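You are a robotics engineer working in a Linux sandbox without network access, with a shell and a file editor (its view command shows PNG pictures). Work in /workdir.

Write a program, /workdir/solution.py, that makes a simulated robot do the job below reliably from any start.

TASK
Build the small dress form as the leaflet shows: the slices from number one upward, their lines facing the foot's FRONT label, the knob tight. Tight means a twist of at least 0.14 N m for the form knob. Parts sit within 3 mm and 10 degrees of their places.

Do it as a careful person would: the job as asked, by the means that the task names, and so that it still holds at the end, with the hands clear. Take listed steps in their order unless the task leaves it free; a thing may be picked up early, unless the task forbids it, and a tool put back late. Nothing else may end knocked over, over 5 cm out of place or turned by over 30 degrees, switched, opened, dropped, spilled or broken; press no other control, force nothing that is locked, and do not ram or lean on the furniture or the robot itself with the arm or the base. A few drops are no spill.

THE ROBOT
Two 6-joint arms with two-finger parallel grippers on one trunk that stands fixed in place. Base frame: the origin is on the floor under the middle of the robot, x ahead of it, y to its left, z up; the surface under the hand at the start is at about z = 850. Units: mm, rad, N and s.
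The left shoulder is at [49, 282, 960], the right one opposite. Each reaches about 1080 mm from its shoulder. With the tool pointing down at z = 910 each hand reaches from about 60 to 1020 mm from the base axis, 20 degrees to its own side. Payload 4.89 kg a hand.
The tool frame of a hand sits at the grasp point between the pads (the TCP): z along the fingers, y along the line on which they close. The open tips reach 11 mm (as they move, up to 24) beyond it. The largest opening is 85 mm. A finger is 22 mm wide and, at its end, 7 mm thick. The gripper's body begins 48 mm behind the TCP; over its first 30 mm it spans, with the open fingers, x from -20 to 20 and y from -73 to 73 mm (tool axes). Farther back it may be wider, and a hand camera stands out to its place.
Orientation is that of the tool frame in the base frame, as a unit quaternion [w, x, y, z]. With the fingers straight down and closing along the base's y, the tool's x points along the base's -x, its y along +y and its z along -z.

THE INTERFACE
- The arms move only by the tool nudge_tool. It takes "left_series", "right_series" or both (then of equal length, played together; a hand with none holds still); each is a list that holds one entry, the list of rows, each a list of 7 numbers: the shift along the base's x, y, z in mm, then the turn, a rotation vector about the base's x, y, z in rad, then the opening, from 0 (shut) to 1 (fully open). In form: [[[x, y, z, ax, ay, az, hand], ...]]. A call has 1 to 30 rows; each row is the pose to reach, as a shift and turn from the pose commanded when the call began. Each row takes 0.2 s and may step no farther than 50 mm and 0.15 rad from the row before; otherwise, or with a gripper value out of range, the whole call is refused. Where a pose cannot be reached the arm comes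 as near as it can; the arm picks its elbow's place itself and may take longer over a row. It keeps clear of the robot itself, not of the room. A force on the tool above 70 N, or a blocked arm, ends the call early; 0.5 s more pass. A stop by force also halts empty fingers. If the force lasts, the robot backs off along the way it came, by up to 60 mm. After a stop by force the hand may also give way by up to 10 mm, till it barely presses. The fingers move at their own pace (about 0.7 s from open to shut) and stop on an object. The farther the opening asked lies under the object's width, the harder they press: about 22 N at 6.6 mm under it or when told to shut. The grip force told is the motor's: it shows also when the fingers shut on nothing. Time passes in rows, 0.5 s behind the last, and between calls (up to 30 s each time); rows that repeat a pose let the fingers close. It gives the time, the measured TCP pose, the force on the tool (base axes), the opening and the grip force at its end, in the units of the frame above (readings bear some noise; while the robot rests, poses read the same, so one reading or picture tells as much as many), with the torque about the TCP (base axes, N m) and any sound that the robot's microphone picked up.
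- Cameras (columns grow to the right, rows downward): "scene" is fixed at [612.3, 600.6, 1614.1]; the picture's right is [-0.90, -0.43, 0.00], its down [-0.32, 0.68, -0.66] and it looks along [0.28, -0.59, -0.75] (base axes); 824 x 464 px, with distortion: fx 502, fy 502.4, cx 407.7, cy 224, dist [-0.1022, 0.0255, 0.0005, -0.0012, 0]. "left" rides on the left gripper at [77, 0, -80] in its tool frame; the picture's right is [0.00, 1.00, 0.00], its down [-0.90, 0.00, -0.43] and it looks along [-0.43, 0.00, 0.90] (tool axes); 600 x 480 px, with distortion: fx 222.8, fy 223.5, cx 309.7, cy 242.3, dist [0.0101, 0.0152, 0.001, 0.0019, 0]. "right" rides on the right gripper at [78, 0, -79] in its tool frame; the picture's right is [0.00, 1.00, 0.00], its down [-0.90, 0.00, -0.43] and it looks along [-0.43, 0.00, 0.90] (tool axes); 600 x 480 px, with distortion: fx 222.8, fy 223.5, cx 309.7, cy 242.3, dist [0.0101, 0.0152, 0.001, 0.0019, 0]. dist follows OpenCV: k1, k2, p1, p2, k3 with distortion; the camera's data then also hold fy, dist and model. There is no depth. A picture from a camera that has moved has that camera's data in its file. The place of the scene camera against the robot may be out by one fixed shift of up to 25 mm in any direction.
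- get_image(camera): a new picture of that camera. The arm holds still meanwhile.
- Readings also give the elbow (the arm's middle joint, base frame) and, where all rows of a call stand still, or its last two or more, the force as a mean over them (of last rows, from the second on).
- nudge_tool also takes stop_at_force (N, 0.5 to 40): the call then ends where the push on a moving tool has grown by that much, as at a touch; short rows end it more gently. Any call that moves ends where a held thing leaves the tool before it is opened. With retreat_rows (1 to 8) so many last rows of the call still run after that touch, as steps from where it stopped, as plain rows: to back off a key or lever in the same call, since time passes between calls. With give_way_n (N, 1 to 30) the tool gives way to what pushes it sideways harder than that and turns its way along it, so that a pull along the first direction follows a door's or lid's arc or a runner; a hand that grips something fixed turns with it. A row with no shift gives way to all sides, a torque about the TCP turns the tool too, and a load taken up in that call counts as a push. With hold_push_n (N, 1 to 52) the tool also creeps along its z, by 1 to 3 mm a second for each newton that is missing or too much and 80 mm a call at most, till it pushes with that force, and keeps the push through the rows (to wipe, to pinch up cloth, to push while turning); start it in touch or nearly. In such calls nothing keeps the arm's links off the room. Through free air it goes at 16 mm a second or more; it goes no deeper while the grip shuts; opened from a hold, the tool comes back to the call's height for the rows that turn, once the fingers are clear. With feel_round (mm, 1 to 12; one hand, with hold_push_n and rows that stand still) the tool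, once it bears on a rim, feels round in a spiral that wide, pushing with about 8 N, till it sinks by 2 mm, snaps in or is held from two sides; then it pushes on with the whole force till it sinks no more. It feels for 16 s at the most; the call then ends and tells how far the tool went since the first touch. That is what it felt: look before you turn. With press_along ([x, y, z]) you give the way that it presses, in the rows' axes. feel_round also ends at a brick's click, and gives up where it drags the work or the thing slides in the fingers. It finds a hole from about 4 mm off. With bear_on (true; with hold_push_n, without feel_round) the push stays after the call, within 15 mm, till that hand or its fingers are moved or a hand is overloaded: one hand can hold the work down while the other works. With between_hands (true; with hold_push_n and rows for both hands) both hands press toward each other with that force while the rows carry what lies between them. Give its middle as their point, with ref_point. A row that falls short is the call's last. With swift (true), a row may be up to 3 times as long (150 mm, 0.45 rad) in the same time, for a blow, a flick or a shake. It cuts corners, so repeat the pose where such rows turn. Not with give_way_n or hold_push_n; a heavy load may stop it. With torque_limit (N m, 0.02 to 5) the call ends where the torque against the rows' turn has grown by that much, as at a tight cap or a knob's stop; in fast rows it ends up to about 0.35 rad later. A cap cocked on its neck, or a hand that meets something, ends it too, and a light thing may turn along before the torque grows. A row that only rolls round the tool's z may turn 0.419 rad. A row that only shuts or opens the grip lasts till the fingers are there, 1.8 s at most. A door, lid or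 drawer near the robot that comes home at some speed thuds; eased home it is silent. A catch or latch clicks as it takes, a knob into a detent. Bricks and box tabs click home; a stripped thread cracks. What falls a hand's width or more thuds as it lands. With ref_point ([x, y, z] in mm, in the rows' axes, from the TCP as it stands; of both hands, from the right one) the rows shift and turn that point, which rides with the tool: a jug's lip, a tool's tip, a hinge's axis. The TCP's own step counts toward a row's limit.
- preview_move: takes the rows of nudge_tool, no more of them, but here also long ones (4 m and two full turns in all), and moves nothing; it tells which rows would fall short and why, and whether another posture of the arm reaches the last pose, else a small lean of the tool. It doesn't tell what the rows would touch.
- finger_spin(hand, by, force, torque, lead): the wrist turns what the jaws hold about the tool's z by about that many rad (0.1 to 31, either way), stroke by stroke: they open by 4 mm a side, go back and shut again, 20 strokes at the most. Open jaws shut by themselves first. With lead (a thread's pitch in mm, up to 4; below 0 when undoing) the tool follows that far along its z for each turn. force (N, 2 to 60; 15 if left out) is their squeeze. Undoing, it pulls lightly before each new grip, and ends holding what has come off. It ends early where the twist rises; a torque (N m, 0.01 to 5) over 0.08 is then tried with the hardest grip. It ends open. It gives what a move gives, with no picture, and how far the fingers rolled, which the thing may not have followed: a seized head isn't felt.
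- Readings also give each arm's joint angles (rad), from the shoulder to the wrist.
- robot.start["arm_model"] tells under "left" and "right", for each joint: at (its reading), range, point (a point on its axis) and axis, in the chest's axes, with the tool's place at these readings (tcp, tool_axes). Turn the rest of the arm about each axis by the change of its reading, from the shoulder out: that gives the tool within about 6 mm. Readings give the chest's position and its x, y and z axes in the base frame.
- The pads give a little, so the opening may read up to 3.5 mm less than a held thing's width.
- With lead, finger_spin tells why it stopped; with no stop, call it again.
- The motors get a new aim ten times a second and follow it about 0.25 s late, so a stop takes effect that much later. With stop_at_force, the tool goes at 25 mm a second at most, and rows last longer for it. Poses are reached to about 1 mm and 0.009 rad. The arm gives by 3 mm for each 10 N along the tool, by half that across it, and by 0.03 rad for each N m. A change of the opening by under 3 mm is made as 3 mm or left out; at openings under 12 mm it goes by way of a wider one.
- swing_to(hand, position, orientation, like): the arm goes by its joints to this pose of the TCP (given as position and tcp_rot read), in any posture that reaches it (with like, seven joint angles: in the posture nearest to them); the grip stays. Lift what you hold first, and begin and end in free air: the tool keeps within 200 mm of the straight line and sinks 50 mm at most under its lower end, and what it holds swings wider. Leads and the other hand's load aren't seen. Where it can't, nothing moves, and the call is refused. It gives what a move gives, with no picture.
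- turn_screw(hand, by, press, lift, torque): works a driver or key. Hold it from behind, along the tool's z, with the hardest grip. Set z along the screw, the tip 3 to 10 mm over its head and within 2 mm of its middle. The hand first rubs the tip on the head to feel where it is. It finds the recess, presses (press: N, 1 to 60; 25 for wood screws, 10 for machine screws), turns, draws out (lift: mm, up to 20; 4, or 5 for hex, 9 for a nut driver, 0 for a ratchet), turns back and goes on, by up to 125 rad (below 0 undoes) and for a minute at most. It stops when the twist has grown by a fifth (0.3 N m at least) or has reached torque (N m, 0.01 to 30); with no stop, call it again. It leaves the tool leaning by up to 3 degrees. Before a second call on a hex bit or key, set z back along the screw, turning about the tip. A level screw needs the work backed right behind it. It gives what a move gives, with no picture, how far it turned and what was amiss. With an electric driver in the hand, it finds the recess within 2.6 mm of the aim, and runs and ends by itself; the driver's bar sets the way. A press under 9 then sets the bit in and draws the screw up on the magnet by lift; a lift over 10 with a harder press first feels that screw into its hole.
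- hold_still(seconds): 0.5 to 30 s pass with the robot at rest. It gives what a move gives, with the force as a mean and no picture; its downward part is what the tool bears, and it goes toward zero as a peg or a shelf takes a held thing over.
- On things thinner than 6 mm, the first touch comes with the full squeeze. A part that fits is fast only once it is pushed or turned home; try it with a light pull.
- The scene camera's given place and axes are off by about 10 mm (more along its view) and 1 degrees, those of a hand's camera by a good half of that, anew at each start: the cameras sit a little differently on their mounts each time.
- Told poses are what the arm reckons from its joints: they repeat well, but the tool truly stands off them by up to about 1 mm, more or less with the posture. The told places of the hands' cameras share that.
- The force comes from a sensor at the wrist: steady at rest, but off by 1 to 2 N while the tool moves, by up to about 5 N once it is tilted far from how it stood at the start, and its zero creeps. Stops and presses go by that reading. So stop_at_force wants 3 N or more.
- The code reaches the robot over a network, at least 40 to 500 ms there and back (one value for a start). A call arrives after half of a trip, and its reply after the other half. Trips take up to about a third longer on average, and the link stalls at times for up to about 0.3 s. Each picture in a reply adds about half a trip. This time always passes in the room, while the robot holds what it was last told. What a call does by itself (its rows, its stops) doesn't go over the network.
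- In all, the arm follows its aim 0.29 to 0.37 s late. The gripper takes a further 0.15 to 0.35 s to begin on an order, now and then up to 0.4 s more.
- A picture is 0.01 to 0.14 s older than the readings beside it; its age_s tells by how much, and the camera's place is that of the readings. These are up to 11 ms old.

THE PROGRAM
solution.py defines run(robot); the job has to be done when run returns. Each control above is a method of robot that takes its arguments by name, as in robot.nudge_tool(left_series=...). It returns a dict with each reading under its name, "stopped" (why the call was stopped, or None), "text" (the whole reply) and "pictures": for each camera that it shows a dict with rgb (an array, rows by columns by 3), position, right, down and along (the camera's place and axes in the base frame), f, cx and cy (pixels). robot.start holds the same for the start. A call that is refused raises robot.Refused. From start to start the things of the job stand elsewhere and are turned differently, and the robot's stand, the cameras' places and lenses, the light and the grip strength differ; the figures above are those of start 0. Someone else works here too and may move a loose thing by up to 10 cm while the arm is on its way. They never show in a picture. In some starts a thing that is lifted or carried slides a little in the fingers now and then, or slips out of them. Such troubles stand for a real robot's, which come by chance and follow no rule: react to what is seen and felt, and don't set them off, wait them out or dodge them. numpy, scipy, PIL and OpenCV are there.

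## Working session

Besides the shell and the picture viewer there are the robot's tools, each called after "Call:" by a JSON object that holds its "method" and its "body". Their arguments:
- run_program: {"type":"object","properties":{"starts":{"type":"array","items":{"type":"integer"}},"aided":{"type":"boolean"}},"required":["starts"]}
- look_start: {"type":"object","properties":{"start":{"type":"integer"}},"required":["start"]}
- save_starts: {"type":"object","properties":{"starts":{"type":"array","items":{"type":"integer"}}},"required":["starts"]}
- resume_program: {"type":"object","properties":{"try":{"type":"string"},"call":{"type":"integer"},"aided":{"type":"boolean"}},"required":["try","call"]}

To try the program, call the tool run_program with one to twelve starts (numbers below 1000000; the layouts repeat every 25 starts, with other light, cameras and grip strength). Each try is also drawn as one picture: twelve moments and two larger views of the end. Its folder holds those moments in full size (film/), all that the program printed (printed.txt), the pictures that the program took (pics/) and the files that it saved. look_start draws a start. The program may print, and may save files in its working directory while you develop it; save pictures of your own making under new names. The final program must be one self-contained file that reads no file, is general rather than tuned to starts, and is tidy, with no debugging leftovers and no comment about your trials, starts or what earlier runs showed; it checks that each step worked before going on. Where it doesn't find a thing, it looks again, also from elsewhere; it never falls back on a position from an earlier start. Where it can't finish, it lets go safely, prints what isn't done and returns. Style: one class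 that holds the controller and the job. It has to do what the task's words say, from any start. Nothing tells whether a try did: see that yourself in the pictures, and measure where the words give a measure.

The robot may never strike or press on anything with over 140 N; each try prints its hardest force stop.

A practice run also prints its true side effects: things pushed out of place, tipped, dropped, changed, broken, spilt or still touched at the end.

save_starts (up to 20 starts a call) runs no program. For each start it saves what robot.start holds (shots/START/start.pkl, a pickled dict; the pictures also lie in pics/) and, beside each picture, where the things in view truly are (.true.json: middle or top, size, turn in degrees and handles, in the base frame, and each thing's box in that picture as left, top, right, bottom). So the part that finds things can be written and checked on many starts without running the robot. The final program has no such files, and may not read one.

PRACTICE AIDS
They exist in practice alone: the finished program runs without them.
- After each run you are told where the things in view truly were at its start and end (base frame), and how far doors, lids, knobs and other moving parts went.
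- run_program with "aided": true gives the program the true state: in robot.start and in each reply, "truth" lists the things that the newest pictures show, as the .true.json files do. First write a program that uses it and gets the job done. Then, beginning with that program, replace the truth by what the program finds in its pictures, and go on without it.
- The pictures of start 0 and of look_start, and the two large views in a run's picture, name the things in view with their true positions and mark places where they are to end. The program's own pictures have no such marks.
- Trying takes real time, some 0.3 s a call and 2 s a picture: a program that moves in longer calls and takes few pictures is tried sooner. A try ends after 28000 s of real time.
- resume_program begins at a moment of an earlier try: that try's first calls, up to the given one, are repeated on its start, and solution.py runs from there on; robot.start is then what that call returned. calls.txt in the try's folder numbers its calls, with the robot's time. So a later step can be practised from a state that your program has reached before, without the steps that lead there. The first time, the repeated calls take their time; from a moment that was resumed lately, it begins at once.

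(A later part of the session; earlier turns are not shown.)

```bash
cd /workdir && wc -l src/*.py && cat src/a_head.py
```

```text
  696 src/a_head.py
  687 src/b_class.py
   63 src/b_test.py
    1 src/state.py
   28 src/x1.py
   10 src/x2.py
   89 src/z_dev.py
 1574 total
"""Builds the small dress form: pole, stem, hem plate, slices 1 to 13, neck, cap and knob.

Units are mm, rad, N and s. A pose is a 4 x 4 matrix. A part's frame sits in the middle of its
top face, with x along its slot and its front line toward -y; the foot's frame likewise sits at
the mouth of its socket, with the FRONT label toward -y. The pole's frame sits at its lower end.
"""
from itertools import islice, product
from types import SimpleNamespace

import cv2
import numpy as np
from scipy.optimize import least_squares
from scipy.spatial import ConvexHull
from scipy.spatial.distance import cdist
from scipy.spatial.transform import Rotation

UP = np.array([0.0, 0.0, 1.0])
LEVELLY = np.array([1.0, 1.0, 0.0])     # keeps the level part of a shift
SIDE = {'left': 1, 'right': -1}
OTHER = {'left': 'right', 'right': 'left'}

# Half length, depth behind and in front of the slot, height, and colour against the white board.
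PARTS = {
    'foot': (17.0, 17.0, 17.0, 24.0, (0.30, 0.31, 0.33)),
    'stem': (13.4, 13.4, 13.4, 20.0, (0.55, 0.43, 0.37)),
    'hem plate': (40.0, 25.0, 25.0, 10.0, (0.48, 0.36, 0.31)),
    'slice 1': (42.0, 28.0, 26.3, 12.85, (0.27, 0.27, 0.30)),
    'slice 2': (43.5, 31.0, 26.0, 12.85, (0.56, 0.40, 0.77)),
    'slice 3': (42.0, 29.0, 26.0, 12.85, (0.33, 0.49, 0.85)),
    'slice 4': (38.4, 25.2, 24.8, 12.85, (0.27, 0.74, 0.79)),
    'slice 5': (33.9, 21.0, 23.0, 12.85, (0.46, 0.72, 0.42)),
    'slice 6': (31.0, 19.2, 21.8, 12.85, (1.03, 0.92, 0.29)),
    'slice 7': (32.5, 20.0, 23.2, 12.85, (1.03, 0.58, 0.25)),
    'slice 8': (35.0, 21.7, 26.0, 12.85, (0.93, 0.27, 0.31)),
    'slice 9': (37.5, 23.0, 33.0, 12.85, (1.09, 0.76, 0.93)),
    'slice 10': (39.0, 25.0, 31.0, 12.85, (0.93, 0.78, 0.56)),
    'slice 11': (42.0, 25.0, 25.0, 12.85, (0.68, 0.71, 0.76)),
    'slice 12': (45.0, 22.0, 20.0, 12.85, (1.12, 1.13, 0.98)),
    'slice 13': (33.0, 18.1, 16.9, 12.85, (1.12, 1.16, 1.22)),
    'neck': (14.3, 14.3, 14.3, 16.3, (1.00, 0.85, 0.61)),
    'neck cap': (16.6, 16.6, 16.6, 10.0, (0.76, 0.60, 0.28)),
    'knob': (13.0, 13.0, 13.0, 25.0, (0.45, 0.33, 0.28)),
}
STACK = list(PARTS)[1:-1]
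ORDER = ['pole', *STACK, 'knob']
REVERSIBLE = ('stem', 'neck')
GLARE = (0.9, 1.0, 1.15)
SLOT = (6.35, 4.35)         # half sizes of the slot in every part
POLE_LENGTH = 264.0         # with its stud
STUD = 10.5
SOCKET_DEPTH = 24.0
FOOT_HEIGHT = 34.0
BOARD = (126.0, 426.0)      # half sizes of the white board
TABLE = 850.0
LEVEL = TABLE + 9.0         # the top of the board
LEANS = (55, 60, 48, 40, 25, 0, -25, -35, -42)   # of the fingers from straight down, in degrees
KNOB_HEADING = 72           # of the fingers as they take the knob for a stroke, in degrees
STROKE = np.pi / 2
PITCH = 1.0                 # of the stud's thread
TWIST = 0.25                # at which the knob counts as tight, in N m
FEELS = ((0, 0), (0, 0), (1.5, 0), (-1.5, 0), (0, 1.5), (0, -1.5))     # offsets for tries at a fit
TRIES = 4                   # for each part
HOVER = 55.0                # the height above a part from which the hand comes down

# Camera places on each hand's side of the board: x, y and z from its middle, heading and lean.
SURVEY = [(-55, 200, 250, 180, -15), (-15, 400, 220, 90, 55), (-5, 260, 180, 90, 25), (15, 120, 200, 90, 55),
          (55, 230, 180, 60, 40), (-25, 260, 200, 130, 0), (-75, 280, 180, 180, 0), (-25, 220, 210, -110, 0)]
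SEARCH = [(-150, 160, 330, 180, 0), (-40, 420, 280, 90, 45), (-60, 400, 300, 180, -10), (20, 170, 300, 180, -15),
          (90, 250, 280, 90, 40)]


def pose_of(position=(0, 0, 0), rotation=np.eye(3)):
    pose = np.eye(4)
    pose[:3, :3], pose[:3, 3] = rotation, position
    return pose


def turn(vector):
    return cv2.Rodrigues(np.asarray(vector, float))[0]


def turn_vector(rotation):
    return Rotation.from_matrix(rotation).as_rotvec()


def apply(pose, points):
    return np.asarray(points, float) @ pose[:3, :3].T + pose[:3, 3]


def shifted(pose, by):
    return pose_of(pose[:3, 3] + by, pose[:3, :3])


def flat_pose(position, yaw):
    return pose_of(position, turn(yaw * UP))


def yaw_of(pose):
    return np.arctan2(pose[1, 0] - pose[0, 1], pose[0, 0] + pose[1, 1])


def tilt_of(pose):
    return np.arccos(np.clip(pose[2, 2], -1, 1))


def distance(a, b):
    return np.linalg.norm(a[:3, 3] - b[:3, 3])


def pointing(heading, lean):
    """Tool axes with the fingers leaning from straight down toward a heading (both in degrees).
    The camera is on the upper side for a positive lean."""
    heading, lean = np.radians([heading, lean])
    ahead = np.array([np.cos(heading), np.sin(heading), 0])
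    x, z = np.cos(lean) * ahead + np.sin(lean) * UP, np.sin(lean) * ahead - np.cos(lean) * UP
    return np.column_stack([x, np.cross(z, x), z])


def ring(length, back, front, z, power=2.0, count=32):
    angle = np.arange(count) * 2 * np.pi / count
    x, y = (np.sign(v) * np.abs(v) ** (2 / power) for v in (np.cos(angle), np.sin(angle)))
    return np.column_stack([length * x, np.where(y > 0, back, front) * y, np.full(count, z)])


def rectangle(x, y, z):
    return np.array([[x, y, z], [-x, y, z], [-x, -y, z], [x, -y, z]], float)


def pole_shape(start=0.0):
    """The pole from this height up: its bar and its stud."""
    foot = [rectangle(6, 4, min(start, 247))] if start else [rectangle(4.5, 2.5, 0), rectangle(6, 4, 3)]
    bar = foot + [rectangle(6, 4, 249), rectangle(4.5, 2.5, 253)]
    stud = [ring(r, r, r, z, count=12) for r, z in ((3, 253), (3, 263), (2, POLE_LENGTH))]
    return ([np.vstack(bar)] if start < 250 else []) + [np.vstack(stud)], []


def shape_of(name):
    """The convex solids of a part, as clouds of corners, and the closed curves on its top."""
    length, back, front, height = PARTS[name][:4]

    def rings(*levels):
        return np.vstack([ring(length - inset, back - inset, front - inset, -depth, 2.0 if length == back else 2.43)
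                          for inset, depth in levels])
    if name == 'knob':
        return [rings((7, 0), (0, 7), (0, height - 1), (1, height))], []
    solids = [rings((1, 0), (0, 1), (0, height - 1), (1, height))]
    if name == 'foot':
        solids.append(np.vstack([ring(r, r, r, z, count=48) for r, z in ((53, -height), (55, -height - 2), (55, -FOOT_HEIGHT))]))
    return solids, [rectangle(*SLOT, 0), rings((0, 0.6))]


HALF_TURN = flat_pose((0, 0, 0), np.pi)
SHAPES = {'pole': pole_shape(), **{name: shape_of(name) for name in PARTS}}


def lowest(name, pose):
    return apply(pose, np.vstack(SHAPES[name][0]))[:, 2].min()


def middle_of(name, pose):
    return apply(pose, (POLE_LENGTH if name == 'pole' else -PARTS[name][3]) / 2 * UP)


def finger_reach(width):
    """How far the finger tips stand beyond the TCP at an opening."""
    return 11 + 0.93 * (np.sqrt(57.15 ** 2 - (width / 2 - 4.9) ** 2) - 43)


def hand_boxes(width):
    """Boxes (lowest and highest corner, tool axes) round the fingers, the body and the camera."""
    tip, pad = finger_reach(width), width / 2
    boxes = []
    for x, inner, outer, back, front in ((11, pad, pad + 8, tip - 20, tip), (11, pad, pad + 16, tip - 42, tip - 20),
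                                         (20, pad - 4, pad + 27, tip - 60, tip - 42)):
        boxes += [[(-x, inner, back), (x, outer, front)], [(-x, -outer, back), (x, -inner, front)]]
    boxes += [[(-20, -73, -100), (20, 73, -48)], [(-40, -45, -200), (40, 45, -78)],
              [(-55, -25, -118), (-30, 25, -78)], [(62, -14, -120), (98, 14, -79)], [(40, -14, -130), (62, 14, -90)]]
    return np.array(boxes, float)


def corners(boxes):
    return np.where(np.array(list(product((0, 1), repeat=3)))[:, None], boxes[:, 1], boxes[:, 0]).reshape(-1, 3)


def backed(tool, by=100.0):
    """A tool pose drawn back level from where its fingers point."""
    return shifted(tool, np.append(-by * tool[:2, 2] / np.linalg.norm(tool[:2, 2]), 0))


def swung(pose, point, angle):
    """A pose turned about the upright through a point."""
    return flat_pose(point, angle) @ shifted(pose, -np.asarray(point))


def between(start, end, step, angle=0.12):
    """Evenly spaced poses from just after start up to end."""
    shift, rotation = end[:3, 3] - start[:3, 3], turn_vector(end[:3, :3] @ start[:3, :3].T)
    count = int(max(np.linalg.norm(shift) / step, np.linalg.norm(rotation) / angle)) + 1
    return [pose_of(start[:3, 3] + share * shift, turn(share * rotation) @ start[:3, :3])
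            for share in np.arange(1, count + 1) / count]


def filled(solids):
    """Points all through some convex solids."""
    clouds = []
    for solid in solids:
        axes = [np.linspace(low + 0.1, high - 0.1, int((high - low) / 7) + 2) for low, high in zip(solid.min(0), solid.max(0))]
        grid, planes = np.stack(np.meshgrid(*axes), -1).reshape(-1, 3), ConvexHull(solid).equations
        rims = [solid + (solid.mean(0) - solid) * UP * share for share in (0, 1)]
        clouds += rims + [grid[(grid @ planes[:, :3].T + planes[:, 3]).max(1) < 0]]
    return np.vstack(clouds)


PAD = np.array(list(product(range(-11, 12, 2), [0.0], range(-34, 1, 2))))      # from the middle of a finger's tip
CLOUDS = {name: filled(shape[0]) for name, shape in SHAPES.items()}


def box_gap(points, boxes):
    """The least distance between some points and some boxes, up to 30 mm."""
    points = points[((points > boxes[:, 0].min(0) - 30) & (points < boxes[:, 1].max(0) + 30)).all(1)]
    outside = np.maximum(np.maximum(boxes[:, None, 0] - points, points - boxes[:, None, 1]), 0)
    return np.sqrt((outside ** 2).sum(2).min(initial=900))


def grips_for(name, pose):
    """Ways to take a part as it lies, each with the tool's pose in the part's frame."""
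    axis = np.abs(pose[2, :3]).argmax()
    rolls = name == 'pole' or PARTS[name][0] == PARTS[name][1]
    up, along = np.eye(3)[axis] * np.sign(pose[2, axis]), np.eye(3)[2 if rolls and axis != 2 else int(axis == 0)]
    lying = np.column_stack([along, np.cross(up, along), up])
    points = np.vstack(SHAPES[name][0]) @ lying
    low, high = points.min(0), points.max(0)
    if name == 'pole':
        ways = product([180], (30, 40), (-7, -1, 2.5), (0, 25, -25), (16, 7))
    elif rolls and axis == 2:
        ways = product(range(0, 360, 15), LEANS, (5, 8) if name in REVERSIBLE else [2.5], [0], [16])
    elif rolls:
        ways = product((0, 180), LEANS, (2.5, 5), (0, -5, -9), [16])
    else:
        ways = product((0, 180, 90, 270), LEANS, (2.5, 5), (0, -10, 10), (16, 7))
    grips = []
    for heading, lean, gap, ahead, gape in ways:
        rotation = pointing(heading, lean)
        width = np.ptp(points @ rotation[:, 1])
        pad = PAD @ rotation.T + finger_reach(width) * rotation[:, 2]
        lift = low[2] + gap - pad[:, 2].min()
        touch = pad[(pad[:, 2] + lift > low[2]) & (pad[:, 2] + lift < min(high[2], low[2] + 18))].mean(0)
        position = (low + high) / 2 - touch + ahead * np.copysign(1, lean) * pointing(heading, 0)[:, 0]
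        if width + gape < 88:
            grips.append(SimpleNamespace(
                name=name, pose=pose_of(rotation=lying) @ pose_of((*position[:2], lift), rotation), width=width, lean=lean,
                opening=min(width + gape, 85), cost=0.8 * gap - gape / 9 + abs(ahead) / 4 + width / 4))
    return grips


def project(view, points):
    """Pixels of base frame points."""
    local = (np.asarray(points, float) - view.camera[:3, 3]) @ view.camera[:3, :3]
    depth = np.maximum(local[..., 2], 0.2 * np.linalg.norm(local, axis=-1))
    x, y = local[..., 0] / depth, local[..., 1] / depth
    k1, k2, p1, p2, k3 = view.dist
    r = np.minimum(x * x + y * y, 4)
    gain = 1 + r * (k1 + r * (k2 + r * k3))
    bent = [x * gain + 2 * p1 * x * y + p2 * (r + 2 * x * x), y * gain + p1 * (r + 2 * y * y) + 2 * p2 * x * y]
    return np.stack(bent, -1) * view.focal + view.centre


def sight_point(view, pixel, z):
    """The point at height z that a pixel shows."""
    flat = cv2.undistortPoints(((pixel - view.centre) / view.focal).reshape(1, 1, 2), np.eye(3), view.dist)
    ray = view.camera[:3, :3] @ [*flat.ravel(), 1]
    return view.camera[:3, 3] + ray * (z - view.camera[2, 3]) / ray[2]


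def sample(image, pixels):
    pixels = np.asarray(pixels, np.float32)
    grid = pixels if pixels.ndim == 3 else pixels[None]
    values = cv2.remap(image, grid, None, cv2.INTER_LINEAR, borderMode=cv2.BORDER_CONSTANT)
    return values if pixels.ndim == 3 else values[0]


def hide(view, points):
    """Masks what lies behind the hull of these points."""
    hull = cv2.convexHull(project(view, points).round().astype(np.int32))
    cv2.fillConvexPoly(view.free, hull, 0)
    cv2.polylines(view.free, [hull], True, 0, 4)


def contour(view, shape, pose, spacing=3.0):
    """Points along the edges that a part shows, with their pixels and normals in the picture."""
    solids, curves = shape
    loops = []
    for solid in solids:
        points = apply(pose, solid)
        hull = cv2.convexHull(project(view, points).astype(np.float32), returnPoints=False)
        loops.append(points[hull.ravel()])
    if (view.camera[:3, 3] - pose[:3, 3]) @ pose[:3, 2] > 0.25 * distance(view.camera, pose):
        loops += [apply(pose, curve) for curve in curves]
    if not loops:
        return np.zeros((1, 3)), np.zeros((1, 2)), np.zeros((1, 2))
    start, end = np.vstack(loops), np.vstack([np.roll(loop, -1, 0) for loop in loops])
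    span = project(view, end) - project(view, start)
    length = np.linalg.norm(span, axis=1) + 1e-6
    total = np.cumsum(length)
    along = np.arange(spacing / 2, total[-1], spacing)
    i = np.searchsorted(total, along)
    points = end[i] + ((total[i] - along) / length[i])[:, None] * (start - end)[i]
    return points, project(view, points), span[i, ::-1] * [1, -1] / length[i, None]


def edge_strength(view, pixels, normals, offsets):
    """Colour gradient across an edge at these offsets from it, and the level that counts as clear."""
    offsets = np.r_[offsets[0] - 0.5, offsets, offsets[-1] + 0.5]
    profile = sample(view.image, pixels[:, None] + offsets[:, None] * normals[:, None])
    return np.linalg.norm(profile[:, 2:] - profile[:, :-2], axis=2), 4 + 0.07 * profile.mean((1, 2))


def fit(shape, pose, views, spread, reaches=(4, 3, 2, 1.5, 1.5)):
    """Moves a part's pose till its edges lie on those in the pictures. spread is how far the pose
    may be out: along x, y, z and about them. Gives the pose and the share of its edges that match."""
    spread, moved, share = np.asarray(spread, float), np.zeros(6), 0.0
    for reach in reaches:
        rows, errors, weights = [], [], []
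        for view in views:
            points, pixels, normals = contour(view, shape, pose)
            shown = sample(view.free, pixels) > 0
            if shown.sum() < 10:
                continue
            points, pixels, normals = points[shown], pixels[shown], normals[shown]
< truncated lines 339-422 >
...ose @ HALF_TURN, view)) for view in views)


def faced(name, pose, views):
    return pose if facing(name, pose, views) >= 0 else pose @ HALF_TURN


def likeness(name, pose, views):
    """How well the outline and the colour of a part at about this pose match the views."""
    pose, share = fit(SHAPES[name], pose, views, (1.5, 1.5, 0.05, 0.005, 0.005, 0.05), (3, 2, 1.5))
    misses = []
    for view in views:
        pixels = project(view, apply(pose, 0.8 * SHAPES[name][1][1]))
        colours = sample(view.image, pixels)[sample(view.free, pixels) > 0]
        misses.append(colour_miss(name, np.median(colours, axis=0), view.white) if len(colours) else 0.3)
    return share - np.mean(misses)


def top_view(view, z, step=1.5):
    """The picture laid onto the plane at height z: colours, what is in view, and x and y of each cell."""
    radius = np.clip(1.5 * (view.camera[2, 3] - z), 60, 350)
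    steps = np.arange(-radius, radius + 0.1, step)
    below = pose_of((*view.camera[:2, 3], z))
    colours, shown = patch(view, below, steps, steps)
    shown &= np.hypot(*np.meshgrid(steps, steps)) < radius
    return colours, shown, steps + below[0, 3], steps + below[1, 3]


def board_colour(view):
    """The colour of the white board: the palest large area under the camera."""
    colours, shown = top_view(view, LEVEL, 6.0)[:2]
    colours = colours[shown] if shown.any() else np.full((1, 3), 200.0)
    return np.median(colours[colours.min(1) >= np.percentile(colours.min(1), 75)], axis=0)


def peaks(score, size, least):
    """Cells at which a score has a peak, the highest first."""
    cells = np.argwhere((score == cv2.dilate(score, np.ones((size, size)))) & (score > least))
    return cells[np.argsort(-score[tuple(cells.T)])]


def slot_at(view, point):
    """Pose of the slot near a point and the colour round it, or None if there is no slot."""
    steps = np.arange(-14, 14.1, 0.5)
    x, y = np.meshgrid(steps, steps, indexing='ij')
    radius = np.hypot(x, y)
    for _ in range(2):
        colours, shown = patch(view, pose_of(point), steps, steps)
        if shown[radius < 10].mean() < 0.95:
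            return None
        rim = (radius > 9.5) & (radius < 12) & shown
        tone = colours.max(2)
        face, floor = np.median(tone[rim]), np.percentile(tone[radius < 6], 15)
        if face + 12 < 1.3 * (floor + 12):
            return None
        dark = np.clip((face - tone) / (face - floor) * 2 - 0.5, 0, 1) * (radius < 9.5)
        point = point + np.array([(dark * x).sum(), (dark * y).sum(), 0]) / dark.sum()
    yaws = np.radians(np.arange(0, 180, 10))[:, None, None]
    u, v = x * np.cos(yaws) + y * np.sin(yaws), y * np.cos(yaws) - x * np.sin(yaws)
    slots = (np.abs(u) < SLOT[0]) & (np.abs(v) < SLOT[1])
    overlap = np.minimum(slots, dark).sum((1, 2)) / np.maximum(slots, dark).sum((1, 2))
    if overlap.max() < 0.55 or np.ptp(np.percentile(tone[rim], [20, 80])) > face - floor:
        return None
    return flat_pose(point, yaws[overlap.argmax()].item()), np.median(colours[rim], axis=0)


def rested(name, rotation, view, pixel, level):
    """The pose with this rotation whose origin shows at a pixel and which rests on a level."""
    return pose_of(sight_point(view, pixel, level - lowest(name, pose_of(rotation=rotation))), rotation)


def best_fit(name, guesses, views, lean=0.02):
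    """The best score and pose from these guesses; floating or sunken poses count less."""
    best = (0.0, guesses[0])
    for guess in guesses:
        pose, share = fit(SHAPES[name], guess, views, (5, 5, 4, lean, lean, 0.3))
        miss = abs(lowest(name, pose) - (LEVEL + TABLE) / 2)
        best = max(best, (share - 0.02 * max(0, miss - 10), pose), key=lambda entry: entry[0])
        if best[0] > 0.8 and lean < 0.1:
            break
    return best


def find_slotted(view, wanted=None):
    """Sightings (score, name, pose) of the parts that lie slot up, or of one wanted part."""
    colours, shown, xs, ys = top_view(view, LEVEL + 13)
    tone = np.log(colours.max(2) + 12) * shown
    depth = cv2.GaussianBlur(cv2.morphologyEx(tone, cv2.MORPH_BLACKHAT, np.ones((13, 13))) * shown, (0, 0), 1.8)
    sightings = []
    for i, j in peaks(depth, 7, 0.12)[:60]:
        slot = slot_at(view, np.array([xs[i], ys[j], LEVEL + 13]))
        if slot is None:
            continue
        rotation, pixel, guesses = slot[0][:3, :3], project(view, slot[0][:3, 3]), []
        misses = {name: colour_miss(name, slot[1], view.white) * (0.6 if name == 'neck cap' else 1)
                  for name in ['foot', *STACK]}
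        likely = sorted((name for name in misses if misses[name] < 0.45), key=lambda name: (name != wanted, misses[name]))[:4]
        if not likely or wanted not in (None, likely[0]):
            continue
        for name in likely:
            flat = [faced(name, rested(name, rotation, view, pixel, z), [view]) for z in (LEVEL, LEVEL - 7)]
            score, pose = best_fit(name, flat, [view])
            guesses.append((score - 0.6 * misses[name], name, pose))
        if max(guess[0] for guess in guesses) < 0.6:
            for name in likely[:3]:
                leaning = [rested(name, turn(0.3 * axis) @ rotation, view, pixel, TABLE)
                           for axis in ring(1, 1, 1, 0, count=6)]
                score, pose = best_fit(name, [faced(name, pose, [view]) for pose in leaning], [view], 0.2)
                guesses.append((score - 0.1 - 0.6 * misses[name], name, pose))
        score, name, pose = max(guesses, key=lambda guess: guess[0])
        if score > 0.45 and wanted in (None, name):
            sightings.append((score, name, pose))
    return sightings


def find_by_colour(view, name):
    """Sightings of a part by its colour and outline alone, upright or on its side."""
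    length, back, _, height = PARTS[name][:4]
    colours, shown, xs, ys = top_view(view, LEVEL + 10, 2.5)
    alike = (np.exp(-(colour_miss(name, colours, view.white) / 0.25) ** 2) * shown).astype(np.float32)
    blobs = cv2.GaussianBlur(alike, (0, 0), back / 4) - cv2.GaussianBlur(alike, (0, 0), length / 2)
    spins = [turn(yaw * UP) for yaw in np.radians(np.arange(0, 360 if name == 'knob' else 180, 15))]
    upright = [np.eye(3)] if length == back else spins
    sightings = []
    for i, j in peaks(blobs, 9, 0.15)[:8]:
        pixel, guesses = project(view, (xs[i], ys[j], LEVEL + 10)), []
        for rotations in [upright] + [[spin @ turn((np.pi / 2, 0, 0)) for spin in spins]] * (height > length):
            for z in (LEVEL, LEVEL - 7):
                poses = [shifted(rested(name, rotation, view, pixel, z), height / 2 * rotation[:, 2]) for rotation in rotations]
                poses = [shifted(pose, (z - lowest(name, pose)) * UP) for pose in poses]
                guesses.append(scan(SHAPES[name], poses, view, (1500 + 50 * length) / distance(view.camera, poses[0])))
        for guess in guesses:
            score, pose = best_fit(name, [guess], [view])
            if score > 0.5:
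                sightings.append((score - 0.1 * (tilt_of(pose) > 1), name, pose))
    return sightings


def edge_pair(views, point):
    """Middle and direction of the long pair of edges, a pole's width apart, that best shows in all
    views in the level plane through a point."""
    steps = np.arange(-420, 421, 1.5)
    size, edges, seen = len(steps), 0, 1
    for view in views:
        colours, shown = patch(view, pose_of(point), steps, steps)
        away = np.hypot(*np.meshgrid(*(steps + (point - view.camera[:3, 3])[:2, None]), indexing='ij'))
        shown = cv2.erode((shown & (away < 2 * (view.camera[2, 3] - point[2]))).astype(np.uint8), np.ones((5, 5)))
        dx, dy = np.gradient(np.log(colours + 30), axis=(0, 1))
        products = np.stack([dx * dx, 2 * dx * dy, dy * dy]).sum(3)
        edges, seen = edges + shown * products / (products[0] + products[2] + 0.003), seen + shown
    bands = []
    for yaw in np.radians(np.arange(180)):
        across = np.tensordot([np.sin(yaw) ** 2, -np.sin(yaw) * np.cos(yaw), np.cos(yaw) ** 2], edges / seen, 1)
        spin = cv2.getRotationMatrix2D(((size - 1) / 2,) * 2, 90 - np.degrees(yaw), 1)
        image = cv2.warpAffine(across.astype(np.float32), spin, (size, size))
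        inside = np.minimum(np.roll(image, 4, 0), np.roll(image, -4, 0)) - 0.3 * image
        score = cv2.blur(inside, (165, 1))
        row, column = np.unravel_index(score.argmax(), score.shape)
        j, i = cv2.invertAffineTransform(spin) @ [column, row, 1]
        bands.append((score.max(), steps[0] + 1.5 * i, steps[0] + 1.5 * j, yaw))
    _, x, y, yaw = max(bands)
    return point + (x, y, 0), yaw


def find_pole(views, centre):
    """Sightings of the pole, lying on its rests or on the board round this point."""
    sightings = []
    for height in (20, 8):
        middle, yaw = edge_pair(views, centre + height * UP)
        for end in (0, np.pi):
            rotation = turn((yaw + end + np.pi / 2) * UP) @ turn((np.pi / 2, 0, 0))
            pose = pose_of(middle - 4 * UP - POLE_LENGTH / 2 * rotation[:, 2], rotation)
            pose = fit(SHAPES['pole'], pose, views, (2, 2, 2, 0.02, 0.02, 0.02), (3, 2))[0]
            pose = max((pose @ pose_of(slide * UP) for slide in np.arange(-40, 40, 1.5)), key=lambda p: pole_ends(p, views))
            pose, share = fit(SHAPES['pole'], pose, views, (2, 2, 2, 0.02, 0.02, 0.02), (2, 1.5, 1.5))
            sightings.append(((share + pole_ends(pose, views)) / 2, 'pole', pose))
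    return sightings


def pole_ends(pose, views):
    """How well the two ends of the pole match the pictures at this pose."""
    scores = [np.zeros(1)]
    for view in views:
        points, pixels, normals = contour(view, SHAPES['pole'], pose, 1.5)
        along = (points - pose[:3, 3]) @ pose[:3, 2]
        ends = ((along < 4) | (along > 248)) & (sample(view.free, pixels) > 0)
        if ends.any():
            strength, clear = edge_strength(view, pixels[ends], normals[ends], np.zeros(1))
            scores.append(np.minimum(strength[:, 0] / clear / 2, 1))
    return np.concatenate(scores).mean()


def near_views(views, name, pose):
    """Those views that show a place from near by."""
    middle = middle_of(name, pose)
    shown = [view for view in views if sample(view.free, project(view, middle[None]))[0]]
    ranges = [np.linalg.norm(view.camera[:3, 3] - middle) for view in shown]
    return [view for view, away in zip(shown, ranges) if away < min(ranges) + 170]


def refined(name, pose, views):
    """A part's pose from all these views together, and the share of its edges that match."""
    pose = fit(SHAPES[name], pose, views, (5, 5, 4, 0.15, 0.15, 0.2), (5, 4, 3, 2, 2))[0]
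    return fit(SHAPES[name], faced(name, pose, views), views, (3, 3, 3, 0.1, 0.1, 0.1), (2, 1.5, 1.5))


def best_refined(name, guesses, views):
    """The best refined pose from these guesses; a poor match is tried leaning every way."""
    pose, share = best_of(refined(name, guess, views) for guess in guesses)
    if share < 0.7 and name != 'foot':
        leaning = [pose_of(pose[:3, 3], turn(0.25 * axis) @ pose[:3, :3]) for axis in ring(1, 1, 1, 0, count=6)]
        return best_of([(pose, share + 0.02)] + [refined(name, guess, views) for guess in leaning])
    return pose, share


def levelled(name, pose):
    """A pose without a tilt or a height above the board or table that is too small to be real,
    and without the roll of a round part on its side."""
    axis = pose[:3, 2]
    if abs(axis[2]) < 0.3 and PARTS[name][0] == PARTS[name][1]:
        rotation = turn((np.arctan2(axis[1], axis[0]) + np.pi / 2) * UP) @ turn((np.pi / 2, 0, 0))
    elif tilt_of(pose) < (0.2 if name == 'knob' else 0.06):
        rotation = turn(yaw_of(pose) * UP)
    else:
        return pose
    pose = pose_of(middle_of(name, pose) + PARTS[name][3] / 2 * rotation[:, 2], rotation)
    gap = min((lowest(name, pose) - ground for ground in (LEVEL, TABLE)), key=abs)
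    return shifted(pose, -gap * UP) if abs(gap) < 1.5 else pose


def settle(sightings, views):
    """One pose for each name: that which best fits all views, with no two things in one place."""
    groups = []
    for score, name, pose in sorted(sightings, key=lambda sighting: -sighting[0]):
        middle = middle_of(name, pose)[:2]
        group = next((g for g in groups if g.name == name and np.linalg.norm(g.middle - middle) < 18), None)
        if group is None:
            groups.append(group := SimpleNamespace(name=name, middle=middle, poses=[], votes=0.0))
        group.poses.append(pose)
        group.votes += score ** 3
    for group in groups:
        group.pose, share = best_refined(group.name, group.poses[:3], near_views(views, group.name, group.poses[0]))
        group.score = share + 0.25 * np.tanh(group.votes) if share > 0.4 else 0
    chosen = {}
    for group in sorted(groups, key=lambda group: -group.score):
        middle = middle_of(group.name, group.pose)
        if group.score and group.name not in chosen and all(
                np.linalg.norm(middle - middle_of(*thing)) > 12 for thing in chosen.items()):
            chosen[group.name] = levelled(group.name, group.pose)
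    return chosen


def find_board(views, centre):
    """Pose of the white board, which lies within some 250 mm of this point."""
    xs, ys = np.arange(-390, 391, 3.0), np.arange(-720, 721, 3.0)
    votes = np.zeros((len(xs), len(ys)), np.float32)
    for view in views:
        colours, shown = patch(view, pose_of(centre), xs, ys)
        x, y = np.meshgrid(xs + centre[0] - view.camera[0, 3], ys + centre[1] - view.camera[1, 3], indexing='ij')
        shown &= np.hypot(x, y) < 1.5 * (view.camera[2, 3] - centre[2])
        tint = np.log((colours + 10) / (view.white + 10))
        votes += shown * np.where((np.ptp(tint, axis=2) < 0.1) & (tint.mean(2) > -0.6), 1, -1)
    places = []
    for degrees in np.arange(-15, 15.1, 0.5):
        spin = cv2.getRotationMatrix2D((len(ys) // 2, len(xs) // 2), -degrees, 1)
        image = cv2.warpAffine(np.clip(votes, -2, 2), spin, votes.shape[::-1])
        inner, whole, outer = (cv2.boxFilter(image, -1, [int(size / 3) * 2 + 1 + rim for size in BOARD[::-1]], normalize=False)
                               for rim in (-6, 0, 6))
        score = 2 * whole - 0.95 * inner - outer
        row, column = np.unravel_index(score.argmax(), score.shape)
        places.append((score.max(), np.radians(degrees), xs[row], ys[column]))
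    _, yaw, x, y = max(places)
    return flat_pose(centre, yaw) @ pose_of((x, y, 0))


def slot_marks(view, sightings):
    """Name, place and pixel of each slot that a view shows clearly."""
    marks = []
    for score, name, pose in sightings:
        pose, share = fit(([], [rectangle(*SLOT, 0)]), pose, [view], (2, 2, 0.1, 0.01, 0.01, 0.1), (1.5, 1.5, 1))
        if score > 0.6 and share > 0.6 and tilt_of(pose) < 0.05:
            marks.append(SimpleNamespace(view=view, name=name, place=pose[:3, 3], pixel=project(view, pose[:3, 3])))
    return marks
```

```bash
cd /workdir && sed -n 336,425p src/a_head.py
```

```text
            before, top, after = (strength[index, best + k] for k in (-1, 0, 1))
            errors.append(offsets[best] + 0.25 * (before - after) / np.minimum(before - 2 * top + after, -1e-3)
                          * (rank.max(1) > 0))
            weights.append(np.clip(top / clear - 0.4, 0, 1) * (rank.max(1) > 0))
            slope = ((project(view, points[:, None] + 0.1 * np.eye(3)) - pixels[:, None]) * normals[:, None]).sum(2) * 10
            rows.append(np.hstack([slope, np.cross(points - pose[:3, 3], slope)]))
        if not rows:
            return pose, 0.0
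        rows, errors, weights = np.vstack(rows), np.concatenate(errors), np.concatenate(weights)
        step = np.zeros(6)
        for _ in range(3):
            trust = weights / (1 + ((errors - rows @ step) / (0.3 * reach)) ** 2)
            step = np.linalg.solve((rows.T * trust) @ rows + np.diag(spread ** -2), (rows.T * trust) @ errors - moved / spread ** 2)
        moved += step
        pose = pose_of(pose[:3, 3] + step[:3], turn(step[3:]) @ pose[:3, :3])
        share = np.mean(np.minimum(2 * weights, 1) * (np.abs(errors - rows @ step) < 0.9))
    return pose, share


def best_of(fits):
    return max(fits, key=lambda result: result[1])


def scan(shape, poses, view, radius):
    """Of these poses, each shifted by up to radius pixels, the one whose edges match best."""
    steps = 1.5 * np.arange(-(radius // 1.5), radius // 1.5 + 1)
    shifts = np.stack(np.meshgrid(steps, steps), -1).reshape(-1, 2)
    best = (-1.0, poses[0])
    for pose in poses:
        _, pixels, normals = contour(view, shape, pose, 4.0)
        shown = sample(view.free, pixels) > 0
        if shown.sum() < 10:
            continue
        grid, across = pixels[shown] + shifts[:, None], 1.2 * normals[shown]
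        inner, outer = sample(view.image, grid - across), sample(view.image, grid + across)
        score = np.minimum(np.linalg.norm(outer - inner, axis=2) / (20 + 0.1 * (inner + outer).mean(2)), 1).mean(1)
        if score.max() > best[0]:
            pixel = project(view, pose[:3, 3]) + shifts[score.argmax()]
            best = (score.max(), pose_of(sight_point(view, pixel, pose[2, 3]), pose[:3, :3]))
    return best[1]


def patch(view, pose, xs, ys):
    """The colours on a grid in a pose's x y plane, and which of them are in view."""
    x, y = np.meshgrid(xs, ys, indexing='ij')
    pixels = project(view, apply(pose, np.stack([x, y, 0 * x], -1)))
    return sample(view.image, pixels), sample(view.free, pixels) > 0


def colour_miss(name, colour, white):
    """How unlike a part's colour this one is; hue counts more than brightness or glare."""
    looks = [(light, 0) for light in np.arange(-0.5, 0.51, 0.1)]
    looks += [(-0.1, glare) for glare in (0.15, 0.3, 0.45) if name in ('stem', 'hem plate', 'knob')]
    misses = []
    for light, glare in looks:
        expected = np.minimum((np.exp(light) * np.array(PARTS[name][4]) + glare * np.array(GLARE)) * white, 255)
        misses.append(np.hypot(np.linalg.norm(np.log((colour + 20) / (expected + 20)), axis=-1), 0.4 * (light - glare)))
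    return np.min(misses, axis=0)


def front_mark(name, pose, view):
    """How clearly the line and number of a slice, or the foot's label, show for this pose."""
    def tone(xs, ys, on=pose):
        colours, shown = patch(view, on, xs, ys)
        return np.log(colours.mean(2) + 30) if shown.mean() > 0.9 else np.full(shown.shape, np.nan)
    if name == 'foot':
        label = tone(np.arange(-26, 27), np.arange(-44, -24), shifted(pose, -SOCKET_DEPTH * UP))
        return np.array([np.ptp(np.percentile(label, [10, 90]))])
    across = tone(np.arange(-4, 4.1, 0.5), np.arange(2, 6.1) - PARTS[name][2]).mean(1)
    line = np.abs(across[6:11] - (across[0] + across[-1]) / 2).max()
    return np.array([line, 2 * tone(np.arange(13, 25), np.arange(-6, 7)).std()])


def facing(name, pose, views):
    """Above 0 if the marks are where this pose puts them, below 0 if they fit its half turn."""
    if name != 'foot' and not name.startswith('slice'):
        return 1.0
    return sum(np.nansum(front_mark(name, pose, view) - front_mark(name, pose @ HALF_TURN, view)) for view in views)


def faced(name, pose, views):
    return pose if facing(name, pose, views) >= 0 else pose @ HALF_TURN


def likeness(name, pose, views):
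    """How well the outline and the colour of a part at about this pose match the views."""
    pose, share = fit(SHAPES[name], pose, views, (1.5, 1.5, 0.05, 0.005, 0.005, 0.05), (3, 2, 1.5))
    misses = []
    for view in views:
        pixels = project(view, apply(pose, 0.8 * SHAPES[name][1][1]))
```

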